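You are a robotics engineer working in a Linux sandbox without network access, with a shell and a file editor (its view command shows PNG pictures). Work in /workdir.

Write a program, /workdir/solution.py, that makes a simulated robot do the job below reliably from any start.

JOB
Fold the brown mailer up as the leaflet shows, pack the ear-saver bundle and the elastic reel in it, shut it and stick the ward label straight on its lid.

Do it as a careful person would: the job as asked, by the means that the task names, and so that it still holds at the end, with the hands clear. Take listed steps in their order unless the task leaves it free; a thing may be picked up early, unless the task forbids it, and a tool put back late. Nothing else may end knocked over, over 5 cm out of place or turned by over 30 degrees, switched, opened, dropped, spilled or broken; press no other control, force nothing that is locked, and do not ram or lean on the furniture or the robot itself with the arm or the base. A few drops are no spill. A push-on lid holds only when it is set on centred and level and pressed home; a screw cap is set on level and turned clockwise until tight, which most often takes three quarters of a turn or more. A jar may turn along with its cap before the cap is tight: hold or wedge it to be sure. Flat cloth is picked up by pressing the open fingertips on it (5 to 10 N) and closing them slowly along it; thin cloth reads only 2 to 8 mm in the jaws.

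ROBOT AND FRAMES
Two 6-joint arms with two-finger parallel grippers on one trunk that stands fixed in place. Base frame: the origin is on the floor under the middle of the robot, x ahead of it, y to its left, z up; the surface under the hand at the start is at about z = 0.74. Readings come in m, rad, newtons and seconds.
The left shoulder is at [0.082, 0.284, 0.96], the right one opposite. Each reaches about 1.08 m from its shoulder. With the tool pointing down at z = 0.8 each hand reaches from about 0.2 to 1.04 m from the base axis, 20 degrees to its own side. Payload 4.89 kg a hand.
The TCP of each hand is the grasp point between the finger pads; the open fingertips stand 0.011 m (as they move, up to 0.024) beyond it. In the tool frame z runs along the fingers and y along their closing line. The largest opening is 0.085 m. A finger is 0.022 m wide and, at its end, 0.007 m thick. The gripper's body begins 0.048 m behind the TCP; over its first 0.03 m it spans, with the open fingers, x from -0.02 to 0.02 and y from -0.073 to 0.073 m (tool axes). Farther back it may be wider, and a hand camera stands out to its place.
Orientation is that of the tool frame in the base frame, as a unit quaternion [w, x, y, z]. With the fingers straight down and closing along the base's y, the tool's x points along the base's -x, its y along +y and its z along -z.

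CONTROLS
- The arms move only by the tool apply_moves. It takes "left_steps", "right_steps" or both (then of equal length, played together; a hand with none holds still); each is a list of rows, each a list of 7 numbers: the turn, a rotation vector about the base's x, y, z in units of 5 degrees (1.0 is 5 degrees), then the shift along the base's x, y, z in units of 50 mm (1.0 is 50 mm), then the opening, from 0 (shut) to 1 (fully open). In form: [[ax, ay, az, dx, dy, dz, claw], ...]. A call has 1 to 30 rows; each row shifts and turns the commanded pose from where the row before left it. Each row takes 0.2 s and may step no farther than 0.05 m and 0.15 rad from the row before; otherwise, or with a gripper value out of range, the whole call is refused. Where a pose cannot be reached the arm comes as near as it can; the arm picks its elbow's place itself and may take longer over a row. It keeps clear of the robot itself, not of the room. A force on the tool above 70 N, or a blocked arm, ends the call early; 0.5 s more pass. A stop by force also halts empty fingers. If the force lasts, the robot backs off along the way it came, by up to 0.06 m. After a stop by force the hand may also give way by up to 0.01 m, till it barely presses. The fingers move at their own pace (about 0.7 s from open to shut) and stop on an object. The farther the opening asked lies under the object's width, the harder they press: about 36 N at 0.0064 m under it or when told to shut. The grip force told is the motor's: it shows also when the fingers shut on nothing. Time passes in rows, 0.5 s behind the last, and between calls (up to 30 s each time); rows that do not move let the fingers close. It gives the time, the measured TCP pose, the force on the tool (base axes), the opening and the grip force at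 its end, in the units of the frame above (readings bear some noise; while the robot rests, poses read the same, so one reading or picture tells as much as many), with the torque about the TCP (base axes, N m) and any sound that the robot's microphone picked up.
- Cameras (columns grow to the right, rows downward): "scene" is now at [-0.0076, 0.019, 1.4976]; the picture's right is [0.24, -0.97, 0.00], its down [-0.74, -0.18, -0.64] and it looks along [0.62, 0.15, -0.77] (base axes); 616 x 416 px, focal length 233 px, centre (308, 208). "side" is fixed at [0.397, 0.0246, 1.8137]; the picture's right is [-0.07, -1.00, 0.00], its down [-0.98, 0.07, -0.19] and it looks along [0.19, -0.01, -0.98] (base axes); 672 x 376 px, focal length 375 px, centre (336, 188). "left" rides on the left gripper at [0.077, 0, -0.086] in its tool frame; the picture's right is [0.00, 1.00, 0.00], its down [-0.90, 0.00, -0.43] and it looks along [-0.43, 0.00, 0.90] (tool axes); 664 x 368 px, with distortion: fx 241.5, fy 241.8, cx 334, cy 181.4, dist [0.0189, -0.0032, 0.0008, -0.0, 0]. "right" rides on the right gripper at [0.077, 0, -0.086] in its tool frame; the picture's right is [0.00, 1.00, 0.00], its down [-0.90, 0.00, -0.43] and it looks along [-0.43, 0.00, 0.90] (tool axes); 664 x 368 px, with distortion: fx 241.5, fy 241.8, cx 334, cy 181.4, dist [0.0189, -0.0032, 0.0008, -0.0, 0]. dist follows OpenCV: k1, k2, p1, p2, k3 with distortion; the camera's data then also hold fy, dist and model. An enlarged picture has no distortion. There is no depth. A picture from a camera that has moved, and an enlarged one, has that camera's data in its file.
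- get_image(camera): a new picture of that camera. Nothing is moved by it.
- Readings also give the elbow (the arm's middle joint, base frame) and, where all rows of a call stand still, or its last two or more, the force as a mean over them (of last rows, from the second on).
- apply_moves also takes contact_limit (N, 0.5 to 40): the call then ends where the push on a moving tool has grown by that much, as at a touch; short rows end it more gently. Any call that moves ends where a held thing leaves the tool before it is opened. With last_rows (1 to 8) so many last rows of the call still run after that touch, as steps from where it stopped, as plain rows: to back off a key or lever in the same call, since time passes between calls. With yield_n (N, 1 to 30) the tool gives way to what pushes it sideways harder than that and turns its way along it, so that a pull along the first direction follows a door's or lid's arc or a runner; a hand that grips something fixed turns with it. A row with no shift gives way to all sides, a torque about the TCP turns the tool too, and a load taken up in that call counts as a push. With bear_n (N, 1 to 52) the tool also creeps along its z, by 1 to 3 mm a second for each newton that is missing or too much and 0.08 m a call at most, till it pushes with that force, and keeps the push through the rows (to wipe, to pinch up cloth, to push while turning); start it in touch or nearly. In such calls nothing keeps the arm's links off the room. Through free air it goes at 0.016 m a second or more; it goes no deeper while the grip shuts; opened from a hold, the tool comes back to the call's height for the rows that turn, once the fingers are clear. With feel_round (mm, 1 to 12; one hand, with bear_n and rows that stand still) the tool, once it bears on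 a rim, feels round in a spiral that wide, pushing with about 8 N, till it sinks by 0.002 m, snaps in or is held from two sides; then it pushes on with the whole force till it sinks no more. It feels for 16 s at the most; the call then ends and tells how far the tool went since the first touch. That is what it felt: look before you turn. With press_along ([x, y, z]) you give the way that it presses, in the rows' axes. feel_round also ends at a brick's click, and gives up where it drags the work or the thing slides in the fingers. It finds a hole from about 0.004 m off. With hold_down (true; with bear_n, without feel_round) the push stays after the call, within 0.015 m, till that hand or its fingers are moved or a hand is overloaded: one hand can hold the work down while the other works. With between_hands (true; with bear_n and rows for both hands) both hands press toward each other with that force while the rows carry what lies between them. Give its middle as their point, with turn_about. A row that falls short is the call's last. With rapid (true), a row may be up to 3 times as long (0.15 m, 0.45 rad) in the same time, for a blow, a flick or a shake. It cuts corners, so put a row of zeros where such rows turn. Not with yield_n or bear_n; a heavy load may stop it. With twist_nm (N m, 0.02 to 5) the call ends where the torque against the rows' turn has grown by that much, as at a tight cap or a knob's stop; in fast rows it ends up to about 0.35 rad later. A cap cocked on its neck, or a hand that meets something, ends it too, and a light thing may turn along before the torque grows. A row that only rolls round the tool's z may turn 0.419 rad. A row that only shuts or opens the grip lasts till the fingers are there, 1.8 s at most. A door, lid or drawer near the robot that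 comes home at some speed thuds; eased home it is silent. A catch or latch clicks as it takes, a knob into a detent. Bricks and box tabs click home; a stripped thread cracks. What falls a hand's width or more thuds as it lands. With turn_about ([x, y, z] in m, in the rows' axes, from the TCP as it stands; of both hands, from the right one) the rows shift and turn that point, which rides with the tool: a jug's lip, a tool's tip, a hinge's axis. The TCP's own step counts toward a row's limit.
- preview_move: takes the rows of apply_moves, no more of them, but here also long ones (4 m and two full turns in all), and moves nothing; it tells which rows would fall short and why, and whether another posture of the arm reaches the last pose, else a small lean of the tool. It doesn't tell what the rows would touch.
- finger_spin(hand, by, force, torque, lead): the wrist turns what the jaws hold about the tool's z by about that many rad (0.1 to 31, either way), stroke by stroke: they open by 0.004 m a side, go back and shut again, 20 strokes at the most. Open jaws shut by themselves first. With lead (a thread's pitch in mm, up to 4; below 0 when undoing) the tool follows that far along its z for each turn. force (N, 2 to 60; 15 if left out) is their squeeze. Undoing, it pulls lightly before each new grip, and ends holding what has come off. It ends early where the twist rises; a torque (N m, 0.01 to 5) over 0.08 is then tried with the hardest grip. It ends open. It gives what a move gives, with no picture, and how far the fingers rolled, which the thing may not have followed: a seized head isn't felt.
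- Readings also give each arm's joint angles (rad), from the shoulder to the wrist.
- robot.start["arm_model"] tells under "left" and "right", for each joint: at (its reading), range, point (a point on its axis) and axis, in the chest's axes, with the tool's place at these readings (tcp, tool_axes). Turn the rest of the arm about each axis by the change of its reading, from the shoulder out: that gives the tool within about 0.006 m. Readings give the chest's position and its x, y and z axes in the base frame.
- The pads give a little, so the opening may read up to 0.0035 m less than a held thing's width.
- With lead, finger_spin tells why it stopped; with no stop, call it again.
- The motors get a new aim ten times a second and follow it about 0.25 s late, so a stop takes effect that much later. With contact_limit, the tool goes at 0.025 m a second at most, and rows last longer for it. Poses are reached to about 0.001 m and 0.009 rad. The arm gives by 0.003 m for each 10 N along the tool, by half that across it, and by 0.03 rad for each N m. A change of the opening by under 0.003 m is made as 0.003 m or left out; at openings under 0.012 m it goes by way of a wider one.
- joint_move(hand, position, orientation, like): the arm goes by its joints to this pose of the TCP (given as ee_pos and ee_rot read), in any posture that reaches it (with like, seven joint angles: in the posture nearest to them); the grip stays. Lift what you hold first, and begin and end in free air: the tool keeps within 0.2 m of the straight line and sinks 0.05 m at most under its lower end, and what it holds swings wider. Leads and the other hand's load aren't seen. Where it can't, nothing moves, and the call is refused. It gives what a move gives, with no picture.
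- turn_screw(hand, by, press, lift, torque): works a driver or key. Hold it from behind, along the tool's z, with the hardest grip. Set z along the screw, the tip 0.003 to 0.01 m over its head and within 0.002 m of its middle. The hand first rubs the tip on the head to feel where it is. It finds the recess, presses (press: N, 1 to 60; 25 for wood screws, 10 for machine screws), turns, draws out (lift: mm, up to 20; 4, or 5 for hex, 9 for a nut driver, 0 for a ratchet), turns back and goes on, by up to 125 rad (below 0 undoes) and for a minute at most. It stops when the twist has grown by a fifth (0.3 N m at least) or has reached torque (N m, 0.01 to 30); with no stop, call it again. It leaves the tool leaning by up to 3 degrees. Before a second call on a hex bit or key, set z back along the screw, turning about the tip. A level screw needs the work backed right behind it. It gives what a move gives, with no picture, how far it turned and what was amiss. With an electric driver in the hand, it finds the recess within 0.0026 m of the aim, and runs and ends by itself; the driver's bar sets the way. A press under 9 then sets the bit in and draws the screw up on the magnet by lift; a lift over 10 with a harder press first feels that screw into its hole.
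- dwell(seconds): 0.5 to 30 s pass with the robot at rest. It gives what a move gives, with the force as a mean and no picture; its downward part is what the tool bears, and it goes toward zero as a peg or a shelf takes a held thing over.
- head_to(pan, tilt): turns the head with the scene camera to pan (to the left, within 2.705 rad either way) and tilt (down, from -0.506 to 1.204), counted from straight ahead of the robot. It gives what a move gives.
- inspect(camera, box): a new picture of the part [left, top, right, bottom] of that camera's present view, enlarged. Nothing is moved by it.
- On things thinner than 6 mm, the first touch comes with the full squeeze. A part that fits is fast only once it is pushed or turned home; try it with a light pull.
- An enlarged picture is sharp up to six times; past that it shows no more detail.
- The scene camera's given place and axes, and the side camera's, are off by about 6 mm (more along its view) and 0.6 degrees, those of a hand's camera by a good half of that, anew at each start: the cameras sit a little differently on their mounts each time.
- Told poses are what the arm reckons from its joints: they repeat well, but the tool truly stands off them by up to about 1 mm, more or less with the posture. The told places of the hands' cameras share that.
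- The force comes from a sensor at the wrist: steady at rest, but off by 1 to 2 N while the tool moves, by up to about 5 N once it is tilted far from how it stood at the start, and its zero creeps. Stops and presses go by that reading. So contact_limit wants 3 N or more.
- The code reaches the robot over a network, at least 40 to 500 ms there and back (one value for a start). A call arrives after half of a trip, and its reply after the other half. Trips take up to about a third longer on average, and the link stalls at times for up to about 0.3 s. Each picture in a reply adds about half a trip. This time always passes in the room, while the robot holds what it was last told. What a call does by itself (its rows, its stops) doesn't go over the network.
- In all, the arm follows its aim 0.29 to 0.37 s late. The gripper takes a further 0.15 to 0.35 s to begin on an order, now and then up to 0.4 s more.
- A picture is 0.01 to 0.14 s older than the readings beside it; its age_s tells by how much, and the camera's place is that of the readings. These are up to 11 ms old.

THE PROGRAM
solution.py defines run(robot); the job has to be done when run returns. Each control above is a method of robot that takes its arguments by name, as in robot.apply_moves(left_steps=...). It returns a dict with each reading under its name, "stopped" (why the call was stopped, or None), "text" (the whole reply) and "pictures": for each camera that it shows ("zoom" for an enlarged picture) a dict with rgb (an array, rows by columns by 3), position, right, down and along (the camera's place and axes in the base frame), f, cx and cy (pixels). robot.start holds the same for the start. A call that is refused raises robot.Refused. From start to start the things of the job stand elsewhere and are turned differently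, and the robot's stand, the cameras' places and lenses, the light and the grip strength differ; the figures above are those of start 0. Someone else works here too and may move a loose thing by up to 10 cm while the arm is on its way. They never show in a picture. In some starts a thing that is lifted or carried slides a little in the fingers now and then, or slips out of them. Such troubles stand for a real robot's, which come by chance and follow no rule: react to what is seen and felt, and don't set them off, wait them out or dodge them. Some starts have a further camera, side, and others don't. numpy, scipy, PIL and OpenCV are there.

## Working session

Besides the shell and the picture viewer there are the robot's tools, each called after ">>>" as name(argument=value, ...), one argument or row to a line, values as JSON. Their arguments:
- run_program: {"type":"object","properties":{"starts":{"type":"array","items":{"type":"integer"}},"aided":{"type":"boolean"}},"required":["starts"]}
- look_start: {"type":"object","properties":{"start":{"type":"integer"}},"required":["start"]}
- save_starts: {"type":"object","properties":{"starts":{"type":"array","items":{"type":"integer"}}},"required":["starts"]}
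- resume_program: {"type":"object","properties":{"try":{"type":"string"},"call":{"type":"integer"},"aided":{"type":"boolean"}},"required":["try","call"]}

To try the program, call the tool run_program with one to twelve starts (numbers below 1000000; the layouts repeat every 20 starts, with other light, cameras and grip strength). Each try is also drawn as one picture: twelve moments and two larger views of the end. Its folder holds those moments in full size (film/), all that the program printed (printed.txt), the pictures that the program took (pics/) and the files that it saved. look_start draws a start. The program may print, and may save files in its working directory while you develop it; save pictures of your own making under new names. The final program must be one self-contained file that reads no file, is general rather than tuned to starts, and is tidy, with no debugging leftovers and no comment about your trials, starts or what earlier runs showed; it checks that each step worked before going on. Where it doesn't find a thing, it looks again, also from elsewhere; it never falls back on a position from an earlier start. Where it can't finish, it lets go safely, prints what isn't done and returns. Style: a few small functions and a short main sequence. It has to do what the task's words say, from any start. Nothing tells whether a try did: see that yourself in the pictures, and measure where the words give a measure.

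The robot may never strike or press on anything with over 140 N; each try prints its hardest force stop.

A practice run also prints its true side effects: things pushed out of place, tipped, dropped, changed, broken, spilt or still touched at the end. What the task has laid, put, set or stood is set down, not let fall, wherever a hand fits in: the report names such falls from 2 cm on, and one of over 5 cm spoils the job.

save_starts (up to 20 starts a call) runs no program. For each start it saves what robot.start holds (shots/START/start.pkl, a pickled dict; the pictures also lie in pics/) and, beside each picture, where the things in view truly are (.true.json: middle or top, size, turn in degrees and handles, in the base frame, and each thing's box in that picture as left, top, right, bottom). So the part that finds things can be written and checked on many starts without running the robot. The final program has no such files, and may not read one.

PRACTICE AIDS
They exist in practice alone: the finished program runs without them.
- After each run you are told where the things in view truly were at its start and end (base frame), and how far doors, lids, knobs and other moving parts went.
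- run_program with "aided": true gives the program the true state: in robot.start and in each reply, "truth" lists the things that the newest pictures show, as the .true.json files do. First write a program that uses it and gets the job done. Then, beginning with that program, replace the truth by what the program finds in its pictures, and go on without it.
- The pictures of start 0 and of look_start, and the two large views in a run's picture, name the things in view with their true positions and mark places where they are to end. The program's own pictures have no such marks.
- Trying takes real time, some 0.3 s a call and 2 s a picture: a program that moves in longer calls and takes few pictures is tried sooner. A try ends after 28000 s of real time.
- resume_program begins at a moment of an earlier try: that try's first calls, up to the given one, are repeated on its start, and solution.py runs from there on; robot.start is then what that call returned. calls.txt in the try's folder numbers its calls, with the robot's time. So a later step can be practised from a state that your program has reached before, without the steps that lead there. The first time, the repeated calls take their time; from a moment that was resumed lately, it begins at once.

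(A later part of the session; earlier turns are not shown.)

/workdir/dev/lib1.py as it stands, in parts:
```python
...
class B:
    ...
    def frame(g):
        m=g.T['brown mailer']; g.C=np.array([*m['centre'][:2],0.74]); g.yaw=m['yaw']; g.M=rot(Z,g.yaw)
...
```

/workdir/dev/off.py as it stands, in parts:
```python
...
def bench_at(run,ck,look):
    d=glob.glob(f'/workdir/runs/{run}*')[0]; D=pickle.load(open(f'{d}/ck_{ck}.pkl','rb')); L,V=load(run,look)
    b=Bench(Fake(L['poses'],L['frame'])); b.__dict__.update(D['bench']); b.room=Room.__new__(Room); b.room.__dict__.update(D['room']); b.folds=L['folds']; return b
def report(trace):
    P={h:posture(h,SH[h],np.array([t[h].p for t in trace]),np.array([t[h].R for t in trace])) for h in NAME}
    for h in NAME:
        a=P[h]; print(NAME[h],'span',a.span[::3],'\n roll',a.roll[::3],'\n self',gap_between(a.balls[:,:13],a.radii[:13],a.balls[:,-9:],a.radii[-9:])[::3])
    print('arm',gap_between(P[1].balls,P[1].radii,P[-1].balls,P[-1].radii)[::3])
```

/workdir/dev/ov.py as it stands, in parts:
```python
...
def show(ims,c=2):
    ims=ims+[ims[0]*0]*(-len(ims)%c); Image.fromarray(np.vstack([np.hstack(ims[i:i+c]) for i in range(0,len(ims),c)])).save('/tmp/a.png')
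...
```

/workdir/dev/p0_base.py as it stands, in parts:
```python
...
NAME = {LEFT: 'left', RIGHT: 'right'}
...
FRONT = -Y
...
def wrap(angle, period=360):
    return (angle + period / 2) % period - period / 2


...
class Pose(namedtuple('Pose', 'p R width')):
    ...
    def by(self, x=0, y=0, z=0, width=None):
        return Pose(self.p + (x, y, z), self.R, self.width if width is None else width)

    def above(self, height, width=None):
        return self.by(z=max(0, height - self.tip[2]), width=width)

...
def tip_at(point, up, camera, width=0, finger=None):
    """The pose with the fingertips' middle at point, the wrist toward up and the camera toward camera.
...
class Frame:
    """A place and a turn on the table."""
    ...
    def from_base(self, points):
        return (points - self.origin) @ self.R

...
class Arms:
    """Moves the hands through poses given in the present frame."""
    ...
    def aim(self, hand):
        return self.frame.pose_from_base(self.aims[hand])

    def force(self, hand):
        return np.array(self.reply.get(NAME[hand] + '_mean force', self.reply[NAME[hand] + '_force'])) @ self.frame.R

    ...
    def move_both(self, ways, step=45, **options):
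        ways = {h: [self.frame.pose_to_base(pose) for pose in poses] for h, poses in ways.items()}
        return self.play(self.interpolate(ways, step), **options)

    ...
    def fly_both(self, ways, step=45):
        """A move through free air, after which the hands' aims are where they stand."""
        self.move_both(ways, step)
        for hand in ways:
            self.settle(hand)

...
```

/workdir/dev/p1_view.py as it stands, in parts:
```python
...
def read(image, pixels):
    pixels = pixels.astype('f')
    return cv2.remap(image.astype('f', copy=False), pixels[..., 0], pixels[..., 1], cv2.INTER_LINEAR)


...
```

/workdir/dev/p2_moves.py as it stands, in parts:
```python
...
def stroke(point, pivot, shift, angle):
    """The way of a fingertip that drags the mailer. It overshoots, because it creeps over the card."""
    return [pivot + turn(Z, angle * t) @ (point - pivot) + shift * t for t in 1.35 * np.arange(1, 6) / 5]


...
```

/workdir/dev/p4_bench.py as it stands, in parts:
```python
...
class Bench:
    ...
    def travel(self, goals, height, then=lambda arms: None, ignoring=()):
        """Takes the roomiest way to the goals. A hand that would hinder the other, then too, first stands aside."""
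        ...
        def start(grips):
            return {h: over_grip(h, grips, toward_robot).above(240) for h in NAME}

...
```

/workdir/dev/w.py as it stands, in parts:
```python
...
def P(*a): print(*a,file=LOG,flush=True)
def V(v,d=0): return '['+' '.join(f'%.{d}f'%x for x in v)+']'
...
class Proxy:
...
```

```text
start 68: the program ran to its end; ended at 585 s after 277 calls; force stops 0; side effects: none; picture: runs/053_start68/film.png
truly, at the start (base frame, m): brown mailer middle [0.658, -0.007, 0.741], turned -36.0 degrees; ear-saver bundle middle [0.498, 0.345, 0.749], turned 109.0 degrees; brown mailer inside top [0.661, -0.004, 0.743], turned -36.0 degrees; elastic reel middle [0.743, 0.418, 0.749], turned 103.0 degrees; ward label middle [0.892, -0.279, 0.815], turned -8.0 degrees; brown mailer left lid wing middle [0.669, 0.202, 0.741], turned to 0.0 degrees (shut 90.0, open 0.0); brown mailer right front ear middle [0.707, -0.151, 0.741], turned to -0.0 degrees (shut 90.0, open 0.0); brown mailer tuck flap middle [0.811, 0.2, 0.741], turned to -0.0 degrees (shut 90.0, open 0.0); small stock carton middle [0.771, 0.615, 0.785], turned -45.0 degrees; brown mailer front wall middle [0.606, -0.077, 0.741], turned to -0.0 degrees (shut 90.0, open 0.0); brown mailer lid middle [0.762, 0.134, 0.741], turned to -0.0 degrees (shut 90.0, open 0.0); label feeder middle [0.898, -0.231, 0.777], turned -8.0 degrees; brown mailer right outer wall middle [0.767, -0.087, 0.741], turned to -0.0 degrees (shut 90.0, open 0.0); brown mailer right wall top middle [0.795, -0.107, 0.741], turned to 0.0 degrees (shut 90.0, open 0.0); brown mailer left back ear middle [0.609, 0.137, 0.741], turned to 0.0 degrees (shut 90.0, open 0.0); brown mailer right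 inner wall middle [0.823, -0.128, 0.741], turned to 0.0 degrees (shut 90.0, open 0.0)
truly, at the end (base frame, m): ward label middle [0.639, -0.038, 0.804], turned -90.0 degrees; brown mailer left wall top middle [0.639, 0.084, 0.805], turned to 88.4 degrees (shut 90.0, open 0.0); brown mailer right wall top middle [0.645, -0.117, 0.804], turned to 92.9 degrees (shut 90.0, open 0.0); brown mailer left outer wall middle [0.639, 0.087, 0.773], turned to 89.6 degrees (shut 90.0, open 0.0); brown mailer right outer wall middle [0.645, -0.12, 0.773], turned to 89.6 degrees (shut 90.0, open 0.0); brown mailer left inner wall middle [0.64, 0.08, 0.774], turned to 90.9 degrees (shut 90.0, open 0.0); brown mailer left lid wing middle [0.641, 0.07, 0.78], turned to 103.1 degrees (shut 90.0, open 0.0); brown mailer right lid wing middle [0.646, -0.103, 0.78], turned to 103.2 degrees (shut 90.0, open 0.0); brown mailer right inner wall middle [0.645, -0.113, 0.773], turned to 86.4 degrees (shut 90.0, open 0.0); brown mailer lid middle [0.643, -0.016, 0.802], turned to 91.5 degrees (shut 90.0, open 0.0); brown mailer front wall middle [0.585, -0.018, 0.773], turned to 89.4 degrees (shut 90.0, open 0.0); brown mailer back wall middle [0.698, -0.015, 0.773], turned to 90.9 degrees (shut 90.0, open 0.0); label feeder middle [0.899, -0.231, 0.777], turned -7.0 degrees
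truly, parts that move: brown mailer left lid wing turns from 90 (shut) to 0 (open) degrees: 0 at the start, 0 to 172 on the way, 103.1 at the end; brown mailer right front ear turns from 90 (shut) to 0 (open) degrees: -0 at the start, -0.5 to 163.3 on the way, 89.5 at the end; brown mailer tuck flap turns from 90 (shut) to 0 (open) degrees: -0 at the start, -0 to 113.4 on the way, 88.1 at the end; brown mailer front wall turns from 90 (shut) to 0 (open) degrees: -0 at the start, -0 to 134.4 on the way, 89.4 at the end; brown mailer lid turns from 90 (shut) to 0 (open) degrees: -0 at the start, -1.4 to 91.5 on the way, 91.5 at the end; brown mailer right outer wall turns from 90 (shut) to 0 (open) degrees: -0 at the start, -0 to 90.4 on the way, 89.6 at the end; brown mailer right wall top turns from 90 (shut) to 0 (open) degrees: 0 at the start, -0.2 to 93.4 on the way, 92.9 at the end; brown mailer left back ear turns from 90 (shut) to 0 (open) degrees: 0 at the start, -63 to 155.3 on the way, 89.5 at the end

start 69: the program ran to its end; ended at 39 s after 17 calls; force stops 0; side effects: none; picture: runs/053_start69/film.png
truly, at the start (base frame, m): brown mailer middle [0.737, 0.005, 0.741], turned -57.0 degrees; ear-saver bundle middle [0.705, 0.285, 0.749], turned 14.0 degrees; brown mailer inside top [0.74, 0.008, 0.743], turned -57.0 degrees; elastic reel middle [0.579, 0.333, 0.749], turned -4.0 degrees; ward label middle [0.976, -0.243, 0.815], turned -31.0 degrees; brown mailer right front ear middle [0.733, -0.147, 0.741], turned to -0.0 degrees (shut 90.0, open 0.0); brown mailer front wall middle [0.664, -0.043, 0.741], turned to 0.0 degrees (shut 90.0, open 0.0); brown mailer right outer wall middle [0.811, -0.108, 0.741], turned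 to -0.0 degrees (shut 90.0, open 0.0); brown mailer right wall top middle [0.83, -0.137, 0.741], turned to 0.0 degrees (shut 90.0, open 0.0); brown mailer right inner wall middle [0.849, -0.165, 0.741], turned to 0.0 degrees (shut 90.0, open 0.0); brown mailer left inner wall middle [0.626, 0.176, 0.741], turned to 0.0 degrees (shut 90.0, open 0.0); brown mailer left wall top middle [0.644, 0.148, 0.741], turned to 0.0 degrees (shut 90.0, open 0.0); brown mailer left back ear middle [0.741, 0.157, 0.741], turned to 0.0 degrees (shut 90.0, open 0.0); brown mailer left lid wing middle [0.82, 0.198, 0.741], turned to 0.0 degrees (shut 90.0, open 0.0); brown mailer left outer wall middle [0.663, 0.118, 0.741], turned to -0.0 degrees (shut 90.0, open 0.0); brown mailer left front ear middle [0.596, 0.063, 0.741], turned to -0.0 degrees (shut 90.0, open 0.0)
truly, at the end (base frame, m): brown mailer middle [0.687, -0.022, 0.742], turned -75.0 degrees; ear-saver bundle middle [0.705, 0.285, 0.749], turned 14.0 degrees; brown mailer inside top [0.691, -0.021, 0.743], turned -75.0 degrees; elastic reel middle [0.579, 0.333, 0.749], turned -4.0 degrees; ward label middle [0.976, -0.243, 0.815], turned -31.0 degrees; brown mailer back wall middle [0.773, 0.001, 0.742], turned to -0.0 degrees (shut 90.0, open 0.0); brown mailer lid middle [0.856, 0.023, 0.742], turned to 0.0 degrees (shut 90.0, open 0.0); brown mailer right lid wing middle [0.886, -0.089, 0.742], turned to 0.3 degrees (shut 90.0, open 0.0); brown mailer right back ear middle [0.803, -0.121, 0.742], turned to 0.3 degrees (shut 90.0, open 0.0); brown mailer tuck flap middle [0.936, 0.044, 0.742], turned to 0.8 degrees (shut 90.0, open 0.0); brown mailer right outer wall middle [0.722, -0.152, 0.742], turned to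 -0.0 degrees (shut 90.0, open 0.0); brown mailer left lid wing middle [0.827, 0.134, 0.742], turned to 0.6 degrees (shut 90.0, open 0.0); brown mailer left back ear middle [0.739, 0.121, 0.742], turned to 0.4 degrees (shut 90.0, open 0.0); brown mailer right wall top middle [0.731, -0.186, 0.742], turned to 0.0 degrees (shut 90.0, open 0.0); brown mailer right inner wall middle [0.739, -0.219, 0.742], turned to -0.0 degrees (shut 90.0, open 0.0); brown mailer left front ear middle [0.572, 0.077, 0.742], turned to 1.3 degrees (shut 90.0, open 0.0)
truly, parts that move: brown mailer right front ear turns from 90 (shut) to 0 (open) degrees: -0 at the start, -0 to -0 on the way, -0 at the end; brown mailer front wall turns from 90 (shut) to 0 (open) degrees: 0 at the start, 0 to 0 on the way, 0 at the end; brown mailer right outer wall turns from 90 (shut) to 0 (open) degrees: -0 at the start, -0 to -0 on the way, -0 at the end; brown mailer right wall top turns from 90 (shut) to 0 (open) degrees: 0 at the start, 0 to 0 on the way, 0 at the end; brown mailer right inner wall turns from 90 (shut) to 0 (open) degrees: 0 at the start, 0 to 0 on the way, -0 at the end; brown mailer left inner wall turns from 90 (shut) to 0 (open) degrees: 0 at the start, 0 to 0 on the way, 0 at the end; brown mailer left wall top turns from 90 (shut) to 0 (open) degrees: 0 at the start, 0 to 0 on the way, 0 at the end; brown mailer left back ear turns from 90 (shut) to 0 (open) degrees: 0 at the start, 0 to 0.4 on the way, 0.4 at the end
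The left hand could not be lifted clear.

start 71: the program ran to its end; ended at 729 s after 334 calls; force stops 0; side effects: none; picture: runs/053_start71/film.png
truly, at the start (base frame, m): brown mailer middle [0.409, -0.354, 0.741], turned -150.0 degrees; ear-saver bundle middle [0.382, -0.084, 0.749], turned -46.0 degrees; brown mailer inside top [0.411, -0.357, 0.743], turned -150.0 degrees; elastic reel middle [0.52, -0.038, 0.749], turned -13.0 degrees; ward label middle [0.295, -0.737, 0.815], turned -57.0 degrees; brown mailer tuck flap middle [0.537, -0.577, 0.741], turned to -0.0 degrees (shut 90.0, open 0.0); brown mailer lid middle [0.496, -0.505, 0.741], turned to -0.0 degrees (shut 90.0, open 0.0); brown mailer right lid wing middle [0.396, -0.563, 0.741], turned to 0.0 degrees (shut 90.0, open 0.0); brown mailer back wall middle [0.453, -0.43, 0.741], turned to -0.0 degrees (shut 90.0, open 0.0); label feeder middle [0.335, -0.711, 0.777], turned -57.0 degrees; brown mailer right back ear middle [0.344, -0.491, 0.741], turned to 0.0 degrees (shut 90.0, open 0.0); brown mailer left lid wing middle [0.596, -0.448, 0.741], turned to 0.0 degrees (shut 90.0, open 0.0); brown mailer left front ear middle [0.475, -0.217, 0.741], turned to -0.0 degrees (shut 90.0, open 0.0); brown mailer left back ear middle [0.561, -0.367, 0.741], turned to 0.0 degrees (shut 90.0, open 0.0); brown mailer right outer wall middle [0.292, -0.421, 0.741], turned to -0.0 degrees (shut 90.0, open 0.0); brown mailer left inner wall middle [0.586, -0.252, 0.741], turned to 0.0 degrees (shut 90.0, open 0.0)
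truly, at the end (base frame, m): ward label middle [0.447, -0.089, 0.804], turned -104.0 degrees; brown mailer left wall top middle [0.479, 0.026, 0.805], turned to 88.7 degrees (shut 90.0, open 0.0); brown mailer right wall top middle [0.432, -0.169, 0.804], turned to 93.3 degrees (shut 90.0, open 0.0); brown mailer left outer wall middle [0.48, 0.029, 0.773], turned to 89.6 degrees (shut 90.0, open 0.0); brown mailer right outer wall middle [0.431, -0.172, 0.773], turned to 89.6 degrees (shut 90.0, open 0.0); brown mailer left inner wall middle [0.478, 0.022, 0.774], turned to 90.7 degrees (shut 90.0, open 0.0); brown mailer left lid wing middle [0.477, 0.012, 0.78], turned to 103.2 degrees (shut 90.0, open 0.0); brown mailer right lid wing middle [0.436, -0.156, 0.78], turned to 103.2 degrees (shut 90.0, open 0.0); brown mailer right inner wall middle [0.433, -0.165, 0.773], turned to 86.0 degrees (shut 90.0, open 0.0); brown mailer lid middle [0.456, -0.072, 0.802], turned to 91.5 degrees (shut 90.0, open 0.0); brown mailer front wall middle [0.4, -0.058, 0.773], turned to 89.4 degrees (shut 90.0, open 0.0); brown mailer tuck flap middle [0.403, -0.059, 0.772], turned to 88.1 degrees (shut 90.0, open 0.0); brown mailer back wall middle [0.51, -0.085, 0.773], turned to 90.9 degrees (shut 90.0, open 0.0)
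truly, parts that move: brown mailer tuck flap turns from 90 (shut) to 0 (open) degrees: -0 at the start, -0 to 112 on the way, 88.1 at the end; brown mailer lid turns from 90 (shut) to 0 (open) degrees: -0 at the start, -1.4 to 91.5 on the way, 91.5 at the end; brown mailer right lid wing turns from 90 (shut) to 0 (open) degrees: 0 at the start, 0 to 172 on the way, 103.2 at the end; brown mailer back wall turns from 90 (shut) to 0 (open) degrees: -0 at the start, -0.1 to 157.7 on the way, 90.9 at the end; brown mailer right back ear turns from 90 (shut) to 0 (open) degrees: 0 at the start, -64.5 to 154.5 on the way, 89.5 at the end; brown mailer left lid wing turns from 90 (shut) to 0 (open) degrees: 0 at the start, 0 to 172 on the way, 103.2 at the end; brown mailer left front ear turns from 90 (shut) to 0 (open) degrees: -0 at the start, -0.1 to 156.4 on the way, 89.5 at the end; brown mailer left back ear turns from 90 (shut) to 0 (open) degrees: 0 at the start, -64 to 152.8 on the way, 89.5 at the end

start 72: the program ran to its end; ended at 439 s after 184 calls; force stops 1, the hardest at 70 N; side effects: none; picture: runs/053_start72/film.png
truly, at the start (base frame, m): brown mailer middle [0.424, -0.432, 0.741], turned -103.0 degrees; ear-saver bundle middle [0.333, -0.112, 0.749], turned 51.0 degrees; brown mailer inside top [0.428, -0.433, 0.743], turned -103.0 degrees; elastic reel middle [0.635, -0.163, 0.749], turned -76.0 degrees; ward label middle [0.466, -0.745, 0.815], turned -76.0 degrees; brown mailer right lid wing middle [0.568, -0.584, 0.741], turned to 0.0 degrees (shut 90.0, open 0.0); label feeder middle [0.512, -0.734, 0.777], turned -76.0 degrees; brown mailer right back ear middle [0.48, -0.573, 0.741], turned to 0.0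 degrees (shut 90.0, open 0.0); brown mailer lid middle [0.594, -0.472, 0.741], turned to -0.0 degrees (shut 90.0, open 0.0); brown mailer right outer wall middle [0.393, -0.564, 0.741], turned to -0.0 degrees (shut 90.0, open 0.0); brown mailer right wall top middle [0.386, -0.598, 0.741], turned to 0.0 degrees (shut 90.0, open 0.0); brown mailer back wall middle [0.51, -0.452, 0.741], turned to -0.0 degrees (shut 90.0, open 0.0); brown mailer right inner wall middle [0.378, -0.631, 0.741], turned to 0.0 degrees (shut 90.0, open 0.0); brown mailer tuck flap middle [0.675, -0.49, 0.741], turned to -0.0 degrees (shut 90.0, open 0.0); brown mailer left lid wing middle [0.62, -0.359, 0.741], turned to 0.0 degrees (shut 90.0, open 0.0); brown mailer front wall middle [0.338, -0.412, 0.741], turned to 0.0 degrees (shut 90.0, open 0.0)
truly, at the end (base frame, m): brown mailer middle [0.521, -0.23, 0.741], turned -89.0 degrees; ear-saver bundle middle [0.333, -0.112, 0.749], turned 51.0 degrees; brown mailer inside top [0.525, -0.23, 0.743], turned -89.0 degrees; elastic reel middle [0.637, -0.162, 0.749], turned -76.0 degrees; ward label middle [0.466, -0.745, 0.815], turned -76.0 degrees; brown mailer tuck flap middle [0.58, -0.229, 0.942], turned to 0.1 degrees (shut 90.0, open 0.0); brown mailer left lid wing middle [0.577, -0.114, 0.86], turned to 0.1 degrees (shut 90.0, open 0.0); brown mailer right lid wing middle [0.581, -0.344, 0.86], turned to 0.5 degrees (shut 90.0, open 0.0); brown mailer lid middle [0.579, -0.229, 0.859], turned to 0.1 degrees (shut 90.0, open 0.0); brown mailer right inner wall middle [0.523, -0.346, 0.813], turned to 64.7 degrees (shut 90.0, open 0.0); brown mailer left wall top middle [0.519, -0.13, 0.804], turned to 92.6 degrees (shut 90.0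, open 0.0); brown mailer left outer wall middle [0.519, -0.127, 0.773], turned to 89.6 degrees (shut 90.0, open 0.0); brown mailer left inner wall middle [0.52, -0.134, 0.773], turned to 86.8 degrees (shut 90.0, open 0.0); brown mailer left back ear middle [0.551, -0.129, 0.772], turned to 89.5 degrees (shut 90.0, open 0.0); brown mailer left front ear middle [0.488, -0.13, 0.772], turned to 89.5 degrees (shut 90.0, open 0.0); brown mailer right front ear middle [0.491, -0.332, 0.772], turned to 86.7 degrees (shut 90.0, open 0.0)
truly, parts that move: brown mailer right lid wing turns from 90 (shut) to 0 (open) degrees: 0 at the start, 0 to 0.7 on the way, 0.5 at the end; brown mailer right back ear turns from 90 (shut) to 0 (open) degrees: 0 at the start, -63.1 to 154.7 on the way, 86.2 at the end; brown mailer lid turns from 90 (shut) to 0 (open) degrees: -0 at the start, -0.5 to 1.4 on the way, 0.1 at the end; brown mailer right outer wall turns from 90 (shut) to 0 (open) degrees: -0 at the start, -0 to 90.4 on the way, 53.7 at the end; brown mailer right wall top turns from 90 (shut) to 0 (open) degrees: 0 at the start, -0.3 to 94.8 on the way, 33.9 at the end; brown mailer back wall turns from 90 (shut) to 0 (open) degrees: -0 at the start, -0 to 157.7 on the way, 89.1 at the end; brown mailer right inner wall turns from 90 (shut) to 0 (open) degrees: 0 at the start, 0 to 113.2 on the way, 64.7 at the end; brown mailer tuck flap turns from 90 (shut) to 0 (open) degrees: -0 at the start, -0 to 0.1 on the way, 0.1 at the end
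```

```bash
cd /workdir/dev && ./lq
```

```text
053_start60 |0:7 d 
  #22 STOP in row 3 (left hand): the force on the tool passed its limit at 70 d 
  #25 FAIL Failed('the mailer does not look as it should') @ fold_walls make_room measure 
  #26 end err[-28.0 -23.9 -35.4]
053_start61 |0:7 d 
  #19 meas [634 -158 322] q0.49 err[-2.7 0.9 -0.3] d  [648 -134 315] 1 sup13 |1:72  [625 -184 302] -1 c2 c2 |2:151  [625 -186 301] (-1,(1,1),-1) |3:188 |4:228 
  #230 label [-0.6 4.0 -0.4] 
  #240 label [-1.6 -7.4 2.0] 
  #262 label [3.8 11.2 -3.2] |5:263
053_start62 |0:7 
  #10 meas [616 -37 24] q0.45 err[-1.1 -0.5 -0.7] d 
  #16 meas [606 -44 8] q0.48 err[-1.4 -1.2 -0.1] 
  #19 meas [606 -45 8] q0.44 err[-0.8 -1.7 -0.2] d 
  #25 meas [593 -65 -6] q0.46 err[-2.1 -0.4 -0.0] d 
  #34 meas [581 -65 -16] q0.40 err[-1.4 -0.4 0.0]  [581 -65 -16] 1 Larm14 |1:81  [528 -28 -82] -1 c2 c2 |2:165  [527 -29 -82] (-1,(1,1),-1) |3:202 |4:242 
  #244 find feeder [1 -2 -5]err[-0.6 -4.7 2.1] 
  #244 label [-3.1 3.4 -1.7] 
  #254 label [0.3 2.8 -2.8] 
  #276 label [2.2 1.5 0.2] |5:277
053_start63 |0:7 
  #10 meas [330 -399 284] q0.67 err[-5.0 -0.8 0.4] 
  #13 STOP in row 3 (left hand): the force on the tool passed its limit at 70 d 
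  #16 meas [341 -380 282] q0.70 err[-4.8 -1.0 -0.0] 
  #18 find bundle [-320 33 -231]err[-0.1 7.2 -1.0] 
  #20 find bundle [-308 15 -229]err[12.3 -10.7 0.6] 
  #22 find bundle [-309 18 -230]err[11.0 -8.3 -0.4] 
  #32 find bundle [-300 343 -281]err[-3.7 -5.6 0.5] 
  #32 carried bundle [634 -17 180] 
  #34 find reel [-259 233 -286]err[-6.3 2.9 -0.0] 
  #46 find reel [-225 390 -284]err[-7.1 -2.7 -0.0] 
  #46 carried reel [677 -83 150] 
  #49 meas [339 -379 282] q0.65 err[-5.5 -2.5 -0.2] d 
  #55 meas [344 -282 283] q0.71 err[-5.3 -2.7 -0.1] 
  #58 meas [344 -283 283] q0.64 err[-4.7 -2.7 -0.1] d d  [382 -191 265] -1 Rnear12 |1:120  [390 -258 270] 1 Lroom14 c2 c2 |2:200  [433 -83 255] (-1,(1,1),-1) 
  #226 inbox bundle [-90 -27 -181]err[-88.6 -0.6 -1.3] 
  #234 inbox bundle [-89 -26 -183]err[-88.3 1.0 -3.3] 
  #242 inbox bundle [-89 -33 -177]err[-86.8 -4.0 1.8] 
  #250 inbox bundle [-94 -27 -183]err[-88.7 0.7 -2.9] |3:280 |4:320 
  #323 label [-0.2 3.6 -0.3] 
  #335 label [-1.8 0.6 1.8] 
  #357 label [2.5 0.6 -0.8] |5:358
053_start64 |0:7 d d d  [585 79 262] -1 |1:82 
  #92 meas [632 1 278] q0.47 err[-0.1 1.9 0.2]  [632 1 278] -1 c2 
  #125 roll_side liw=96 lwt=84 err[-6.8 1.6 -0.2] 
  #172 FAIL Failed('the right side wall did not click home') @ fold_sides 
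  #173 end liw=96 lwt=84 riw=72 row=54 rwt=40 err[-1.9 1.1 -0.2]
053_start65 |0:7 
  #13 STOP in row 5 (left hand): the force on the tool passed its limit at 70 d d d  [554 -9 262] -1 |1:81  [650 -126 291] -1 c2 
  #141 meas [647 -131 292] q0.64 err[0.6 -5.7 1.0] [87] 
  #149 fold_ears rbe=80 err[0.6 -5.7 1.0] c2 
  #165 roll_side err[-0.7 -6.2 1.0] |2:171  [650 -128 291] (-1,(1,1),-1) |3:208 |4:248 
  #252 label [-1.0 3.8 -1.0] 
  #260 meas [647 -129 290] q0.84 err[-0.4 -4.7 -0.8] 
  #262 label [1.0 2.9 0.5] 
  #284 label [2.4 -3.0 -2.1] |5:285
053_start68 |0:7 
  #10 meas [653 -10 324] q0.65 err[-2.5 -5.0 -0.3] d 
  #16 meas [661 51 297] q0.69 err[0.7 -5.7 0.6] 
  #19 meas [661 52 297] q0.67 err[-0.6 -5.8 0.6] d 
  #25 meas [643 104 278] q0.66 err[0.9 -6.7 0.1] 
  #28 meas [642 105 278] q0.69 err[-0.1 -6.6 0.1] d 
  #34 meas [646 111 270] q0.69 err[0.8 -6.5 0.2]  [646 111 270] -1 |1:81 
  #92 meas [638 -13 272] q0.49 err[0.9 2.6 0.9]  [638 -13 272] -1 Rroom10 c2 c2 |2:163  [638 -16 271] (-1,(1,-1),-1) |3:200 |4:240 
  #244 label [3.2 4.4 1.7] 
  #252 meas [638 -18 271] q0.79 err[1.5 -4.6 -0.8] 
  #254 label [-5.4 2.2 1.1] 
  #276 label [3.4 0.6 -1.8] |5:277
053_start69 |0:7 
  #14 FAIL Failed('an arm did not get there: out of reach') @ fold_walls make_room drag_to drag fly_both move_both play 
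  #15 end err[6.7 60.9 18.4]
053_start71 |0:7 
  #21 carried bundle [645 -46 150] 
  #35 find reel [-34 -372 -209]err[2.7 -5.1 0.0] 
  #35 carried reel [260 -22 0] d d d d  [405 -182 261] -1 |1:118  [449 -168 277] -1 tip14 c2 c2 |2:209  [451 -69 255] (-1,(1,1),-1) |3:256 
  #295 meas [451 -70 256] q0.80 err[-1.1 -5.0 0.4] [96] llw=103 riw=86 rlw=103 |4:296 
  #299 find feeder [0 -6 1]err[-1.2 -5.5 1.2] 
  #299 label [-0.9 3.8 -0.7] 
  #309 meas [451 -70 256] q0.78 err[-0.6 -5.2 -0.1] 
  #311 label [0.5 2.3 -1.5] 
  #333 label [1.4 0.3 0.2] |5:334
053_start72 |0:7 d 
  #22 STOP in row 5 (left hand): the force on the tool passed its limit at 70 d d d  [439 -291 252] -1 Lfar7,Lroom9 |1:90  [520 -227 271] -1 c2 
  #181 FAIL Failed('the right side wall did not click home') @ fold_sides 
  #182 end riw=74 row=54 rwt=38 err[-0.1 -1.3 -0.1]
```

```bash
cd /workdir/dev
cat > x7.py <<'EOF'

def run(robot):
    px=Proxy(robot); arms=Arms(px); pivot=np.array([0,50,0.])
    def true():
        r=px.get_image(camera='left'); t=TR['brown mailer']; return Frame(t['centre'][0]*1e3,t['centre'][1]*1e3,t['yaw'])
    t=[x for x in robot.start['truth'] if x['name']=='brown mailer'][0]; arms.frame=Frame(t['centre'][0]*1e3,t['centre'][1]*1e3,t['yaw'])
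    sgn=-1
    for step,depth,width,g in ((45,5,0,135),(12,5,0,135),(5,5,0,135),(12,2.5,0,135),(12,9,0,135),(45,5,30,135),(12,5,30,135),(12,5,0,185),(45,2.5,0,185),(5,2.5,0,135)):
        f=arms.frame; grips={h:np.array([h*g,0,3.]) for h in NAME}; motion=(np.array([0,0,0.]),np.zeros(3),sgn*25); sgn=-sgn
        poses={h:tip_at(grips[h],Z,FRONT+h*X*(width==0),width).by(z=-depth) for h in NAME}
        arms.travel({h:poses[h].above(110) for h in NAME},110)
        arms.fly_both({h:[poses[h].by(z=depth+7)] for h in NAME}); f0={h:arms.force(h) for h in NAME}
        arms.move_both({h:[poses[h]] for h in NAME},5); f1=[V(arms.force(h)-f0[h]) for h in NAME]
        with suppress(Failed): arms.move_both({h:[poses[h].by(*p-grips[h]) for p in stroke(grips[h],*motion)] for h in NAME},step)
        f2=[V(arms.force(h)-f0[h]) for h in NAME]
        arms.fly_both({h:[arms.aim(h).by(z=60),arms.aim(h).above(200,85)] for h in NAME})
        arms.frame=true(); P(step,depth,width,g,'eff %.2f'%(wrap(arms.frame.yaw-f.yaw)/motion[2]/1.35),V(f.from_base(arms.frame.origin)[:2]),*f1,*f2)
EOF
cat p0_base.py p1_view.py p2_moves.py p3_plan.py p4_bench.py p5_job.py w.py x7.py > ../solution.py; grep -a -A1 " drag " ../runs/053_start6{0,2}/log.txt | cut -d: -f2- | sed 's/.*txt-//' | cut -c1-60
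```

```text
#14  drag [619 75 40]
#16 meas [622 79 50] q0.69 err[-0.2 0.7 0.1]  
--
#23  drag [595 43 13]
#25 FAIL Failed('the mailer does not look as it should') @ f
--
#14  drag [560 -38 -13]
#16 meas [606 -44 8] q0.48 err[-1.4 -1.2 -0.1]  
--
#23  drag [560 -61 -22]
#25 meas [593 -65 -6] q0.46 err[-2.1 -0.4 -0.0]  
--
#32  drag [560 -62 -21]
#34 meas [581 -65 -16] q0.40 err[-1.4 -0.4 0.0]  
```

>>> run_program(
  starts=[65],
  aided=true,
)

```text
start 65: the program ran to its end; ended at 102 s after 60 calls; force stops 0; side effects: none; picture: runs/054_start65/film.png
truly, at the start (base frame, m): brown mailer middle [0.598, -0.018, 0.741], turned -62.0 degrees; ear-saver bundle middle [0.405, 0.177, 0.749], turned -76.0 degrees; brown mailer inside top [0.602, -0.016, 0.743], turned -62.0 degrees; elastic reel middle [0.499, 0.27, 0.749], turned 144.0 degrees; ward label middle [0.895, -0.205, 0.815], turned -66.0 degrees; brown mailer right wall top middle [0.678, -0.168, 0.741], turned to 0.0 degrees (shut 90.0, open 0.0); brown mailer right inner wall middle [0.694, -0.198, 0.741], turned to 0.0 degrees (shut 90.0, open 0.0); brown mailer right outer wall middle [0.662, -0.137, 0.741], turned to -0.0 degrees (shut 90.0, open 0.0); brown mailer right front ear middle [0.581, -0.169, 0.741], turned to -0.0 degrees (shut 90.0, open 0.0); brown mailer right back ear middle [0.734, -0.088, 0.741], turned to 0.0 degrees (shut 90.0, open 0.0); brown mailer front wall middle [0.521, -0.06, 0.741], turned to 0.0 degrees (shut 90.0, open 0.0); brown mailer right lid wing middle [0.807, -0.038, 0.741], turned to 0.0 degrees (shut 90.0, open 0.0); brown mailer back wall middle [0.676, 0.023, 0.741], turned to -0.0 degrees (shut 90.0, open 0.0); label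 feeder middle [0.939, -0.186, 0.777], turned -66.0 degrees; brown mailer left inner wall middle [0.502, 0.162, 0.741], turned to 0.0 degrees (shut 90.0, open 0.0); brown mailer left back ear middle [0.616, 0.133, 0.741], turned to 0.0 degrees (shut 90.0, open 0.0)
truly, at the end (base frame, m): brown mailer middle [0.638, -0.027, 0.742], turned -59.0 degrees; ear-saver bundle middle [0.405, 0.177, 0.749], turned -76.0 degrees; brown mailer inside top [0.642, -0.025, 0.743], turned -59.0 degrees; elastic reel middle [0.499, 0.27, 0.749], turned 144.0 degrees; ward label middle [0.895, -0.205, 0.815], turned -66.0 degrees; brown mailer left outer wall middle [0.569, 0.089, 0.741], turned to -0.0 degrees (shut 90.0, open 0.0); brown mailer right outer wall middle [0.707, -0.143, 0.741], turned to -0.0 degrees (shut 90.0, open 0.0); brown mailer left front ear middle [0.5, 0.036, 0.742], turned to 0.2 degrees (shut 90.0, open 0.0); brown mailer right back ear middle [0.777, -0.09, 0.742], turned to 0.3 degrees (shut 90.0, open 0.0); brown mailer left wall top middle [0.552, 0.119, 0.742], turned to 0.3 degrees (shut 90.0, open 0.0); brown mailer right wall top middle [0.725, -0.173, 0.742], turned to 0.3 degrees (shut 90.0, open 0.0); brown mailer left inner wall middle [0.534, 0.149, 0.742], turned to 0.3 degrees (shut 90.0, open 0.0); brown mailer right inner wall middle [0.743, -0.202, 0.742], turned to 0.1 degrees (shut 90.0, open 0.0); brown mailer right front ear middle [0.628, -0.178, 0.742], turned to 0.3 degrees (shut 90.0, open 0.0); brown mailer left back ear middle [0.649, 0.125, 0.742], turned to 0.2 degrees (shut 90.0, open 0.0); brown mailer back wall middle [0.714, 0.018, 0.741], turned to -0.0 degrees (shut 90.0, open 0.0)
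truly, parts that move: brown mailer right wall top turns from 90 (shut) to 0 (open) degrees: 0 at the start, -0.4 to 1.1 on the way, 0.3 at the end; brown mailer right inner wall turns from 90 (shut) to 0 (open) degrees: 0 at the start, 0 to 0.4 on the way, 0.1 at the end; brown mailer right outer wall turns from 90 (shut) to 0 (open) degrees: -0 at the start, -0 to -0 on the way, -0 at the end; brown mailer right front ear turns from 90 (shut) to 0 (open) degrees: -0 at the start, -0 to 0.3 on the way, 0.3 at the end; brown mailer right back ear turns from 90 (shut) to 0 (open) degrees: 0 at the start, 0 to 0.3 on the way, 0.3 at the end; brown mailer front wall turns from 90 (shut) to 0 (open) degrees: 0 at the start, 0 to 0.2 on the way, 0.2 at the end; brown mailer right lid wing turns from 90 (shut) to 0 (open) degrees: 0 at the start, 0 to 0 on the way, 0 at the end; brown mailer back wall turns from 90 (shut) to 0 (open) degrees: -0 at the start, -0 to -0 on the way, -0 at the end
```

```bash
cd /workdir/dev && cat ../runs/054_start65/log.txt
```

```text
45 5 0 135 eff 0.53 [6 7] [-1 -3 10] [-1 -3 8] [-3 -5 13] [1 4 7]
12 5 0 135 eff 0.56 [2 -0] [-1 -2 12] [1 -3 8] [-1 4 10] [3 -5 11]
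5 5 0 135 eff 0.62 [6 6] [-3 -1 12] [-1 -2 9] [-3 -5 12] [1 5 10]
12 2.5 0 135 eff 0.50 [2 -4] [-1 -1 6] [0 -1 3] [-2 3 6] [2 -3 6]
12 9 0 135 eff 0.62 [4 4] [-4 -3 18] [-0 -5 17] [-5 -8 20] [4 6 14]
45 5 30 135 eff 0.56 [1 -0] [-1 -2 10] [0 -3 11] [-1 5 10] [2 -7 13]
12 5 30 135 eff 0.65 [1 1] [-2 -1 11] [-1 -5 10] [-2 -6 13] [1 5 8]
12 5 0 185 eff 0.71 [-6 10] [-1 -3 9] [1 -3 12] [-2 4 10] [3 -5 12]
45 2.5 0 185 eff 0.36 [4 9] [-1 -2 6] [-0 0 4] [-2 -3 7] [0 0 -1]
5 2.5 0 135 eff 0.53 [2 1] [-1 -1 4] [-0 -2 5] [-1 2 4] [2 -3 5]
```

```bash
cd /workdir/dev; cat > t9.py <<'EOF'
exec(open('off.py').read())
import json,os
b=bench_at('053_start69',0,10); a=b.arms; print({h:a.aims[h].tip for h in NAME}); report([a.aims])
d='/workdir/runs/053_start69/'; print(open(d+'calls.txt').read().split('\n')[-8:])
fs=sorted(os.listdir(d+'film')); print(fs[-4:])
show([cv2.resize(np.array(Image.open(d+'film/'+f).convert('RGB')),None,fx=.7,fy=.7) for f in (fs[-4],fs[-1])])
EOF
python t9.py
```

```text
{-1: array([868., 161., 980.]), 1: array([650.,  19., 980.])}
left span [790.] 
 roll [-65.] 
 self [260.]
right span [685.] 
 roll [-9.] 
 self [260.]
arm [102.]
['11 28.1 s apply_moves', '12 29.8 s apply_moves', '13 32.0 s apply_moves', '14 34.5 s apply_moves', '15 35.0 s get_image', '16 36.9 s apply_moves', '17 39.1 s apply_moves', '']
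['08_30s.png', '09_35s.png', '10_35s.png', '11_39s.png']
```

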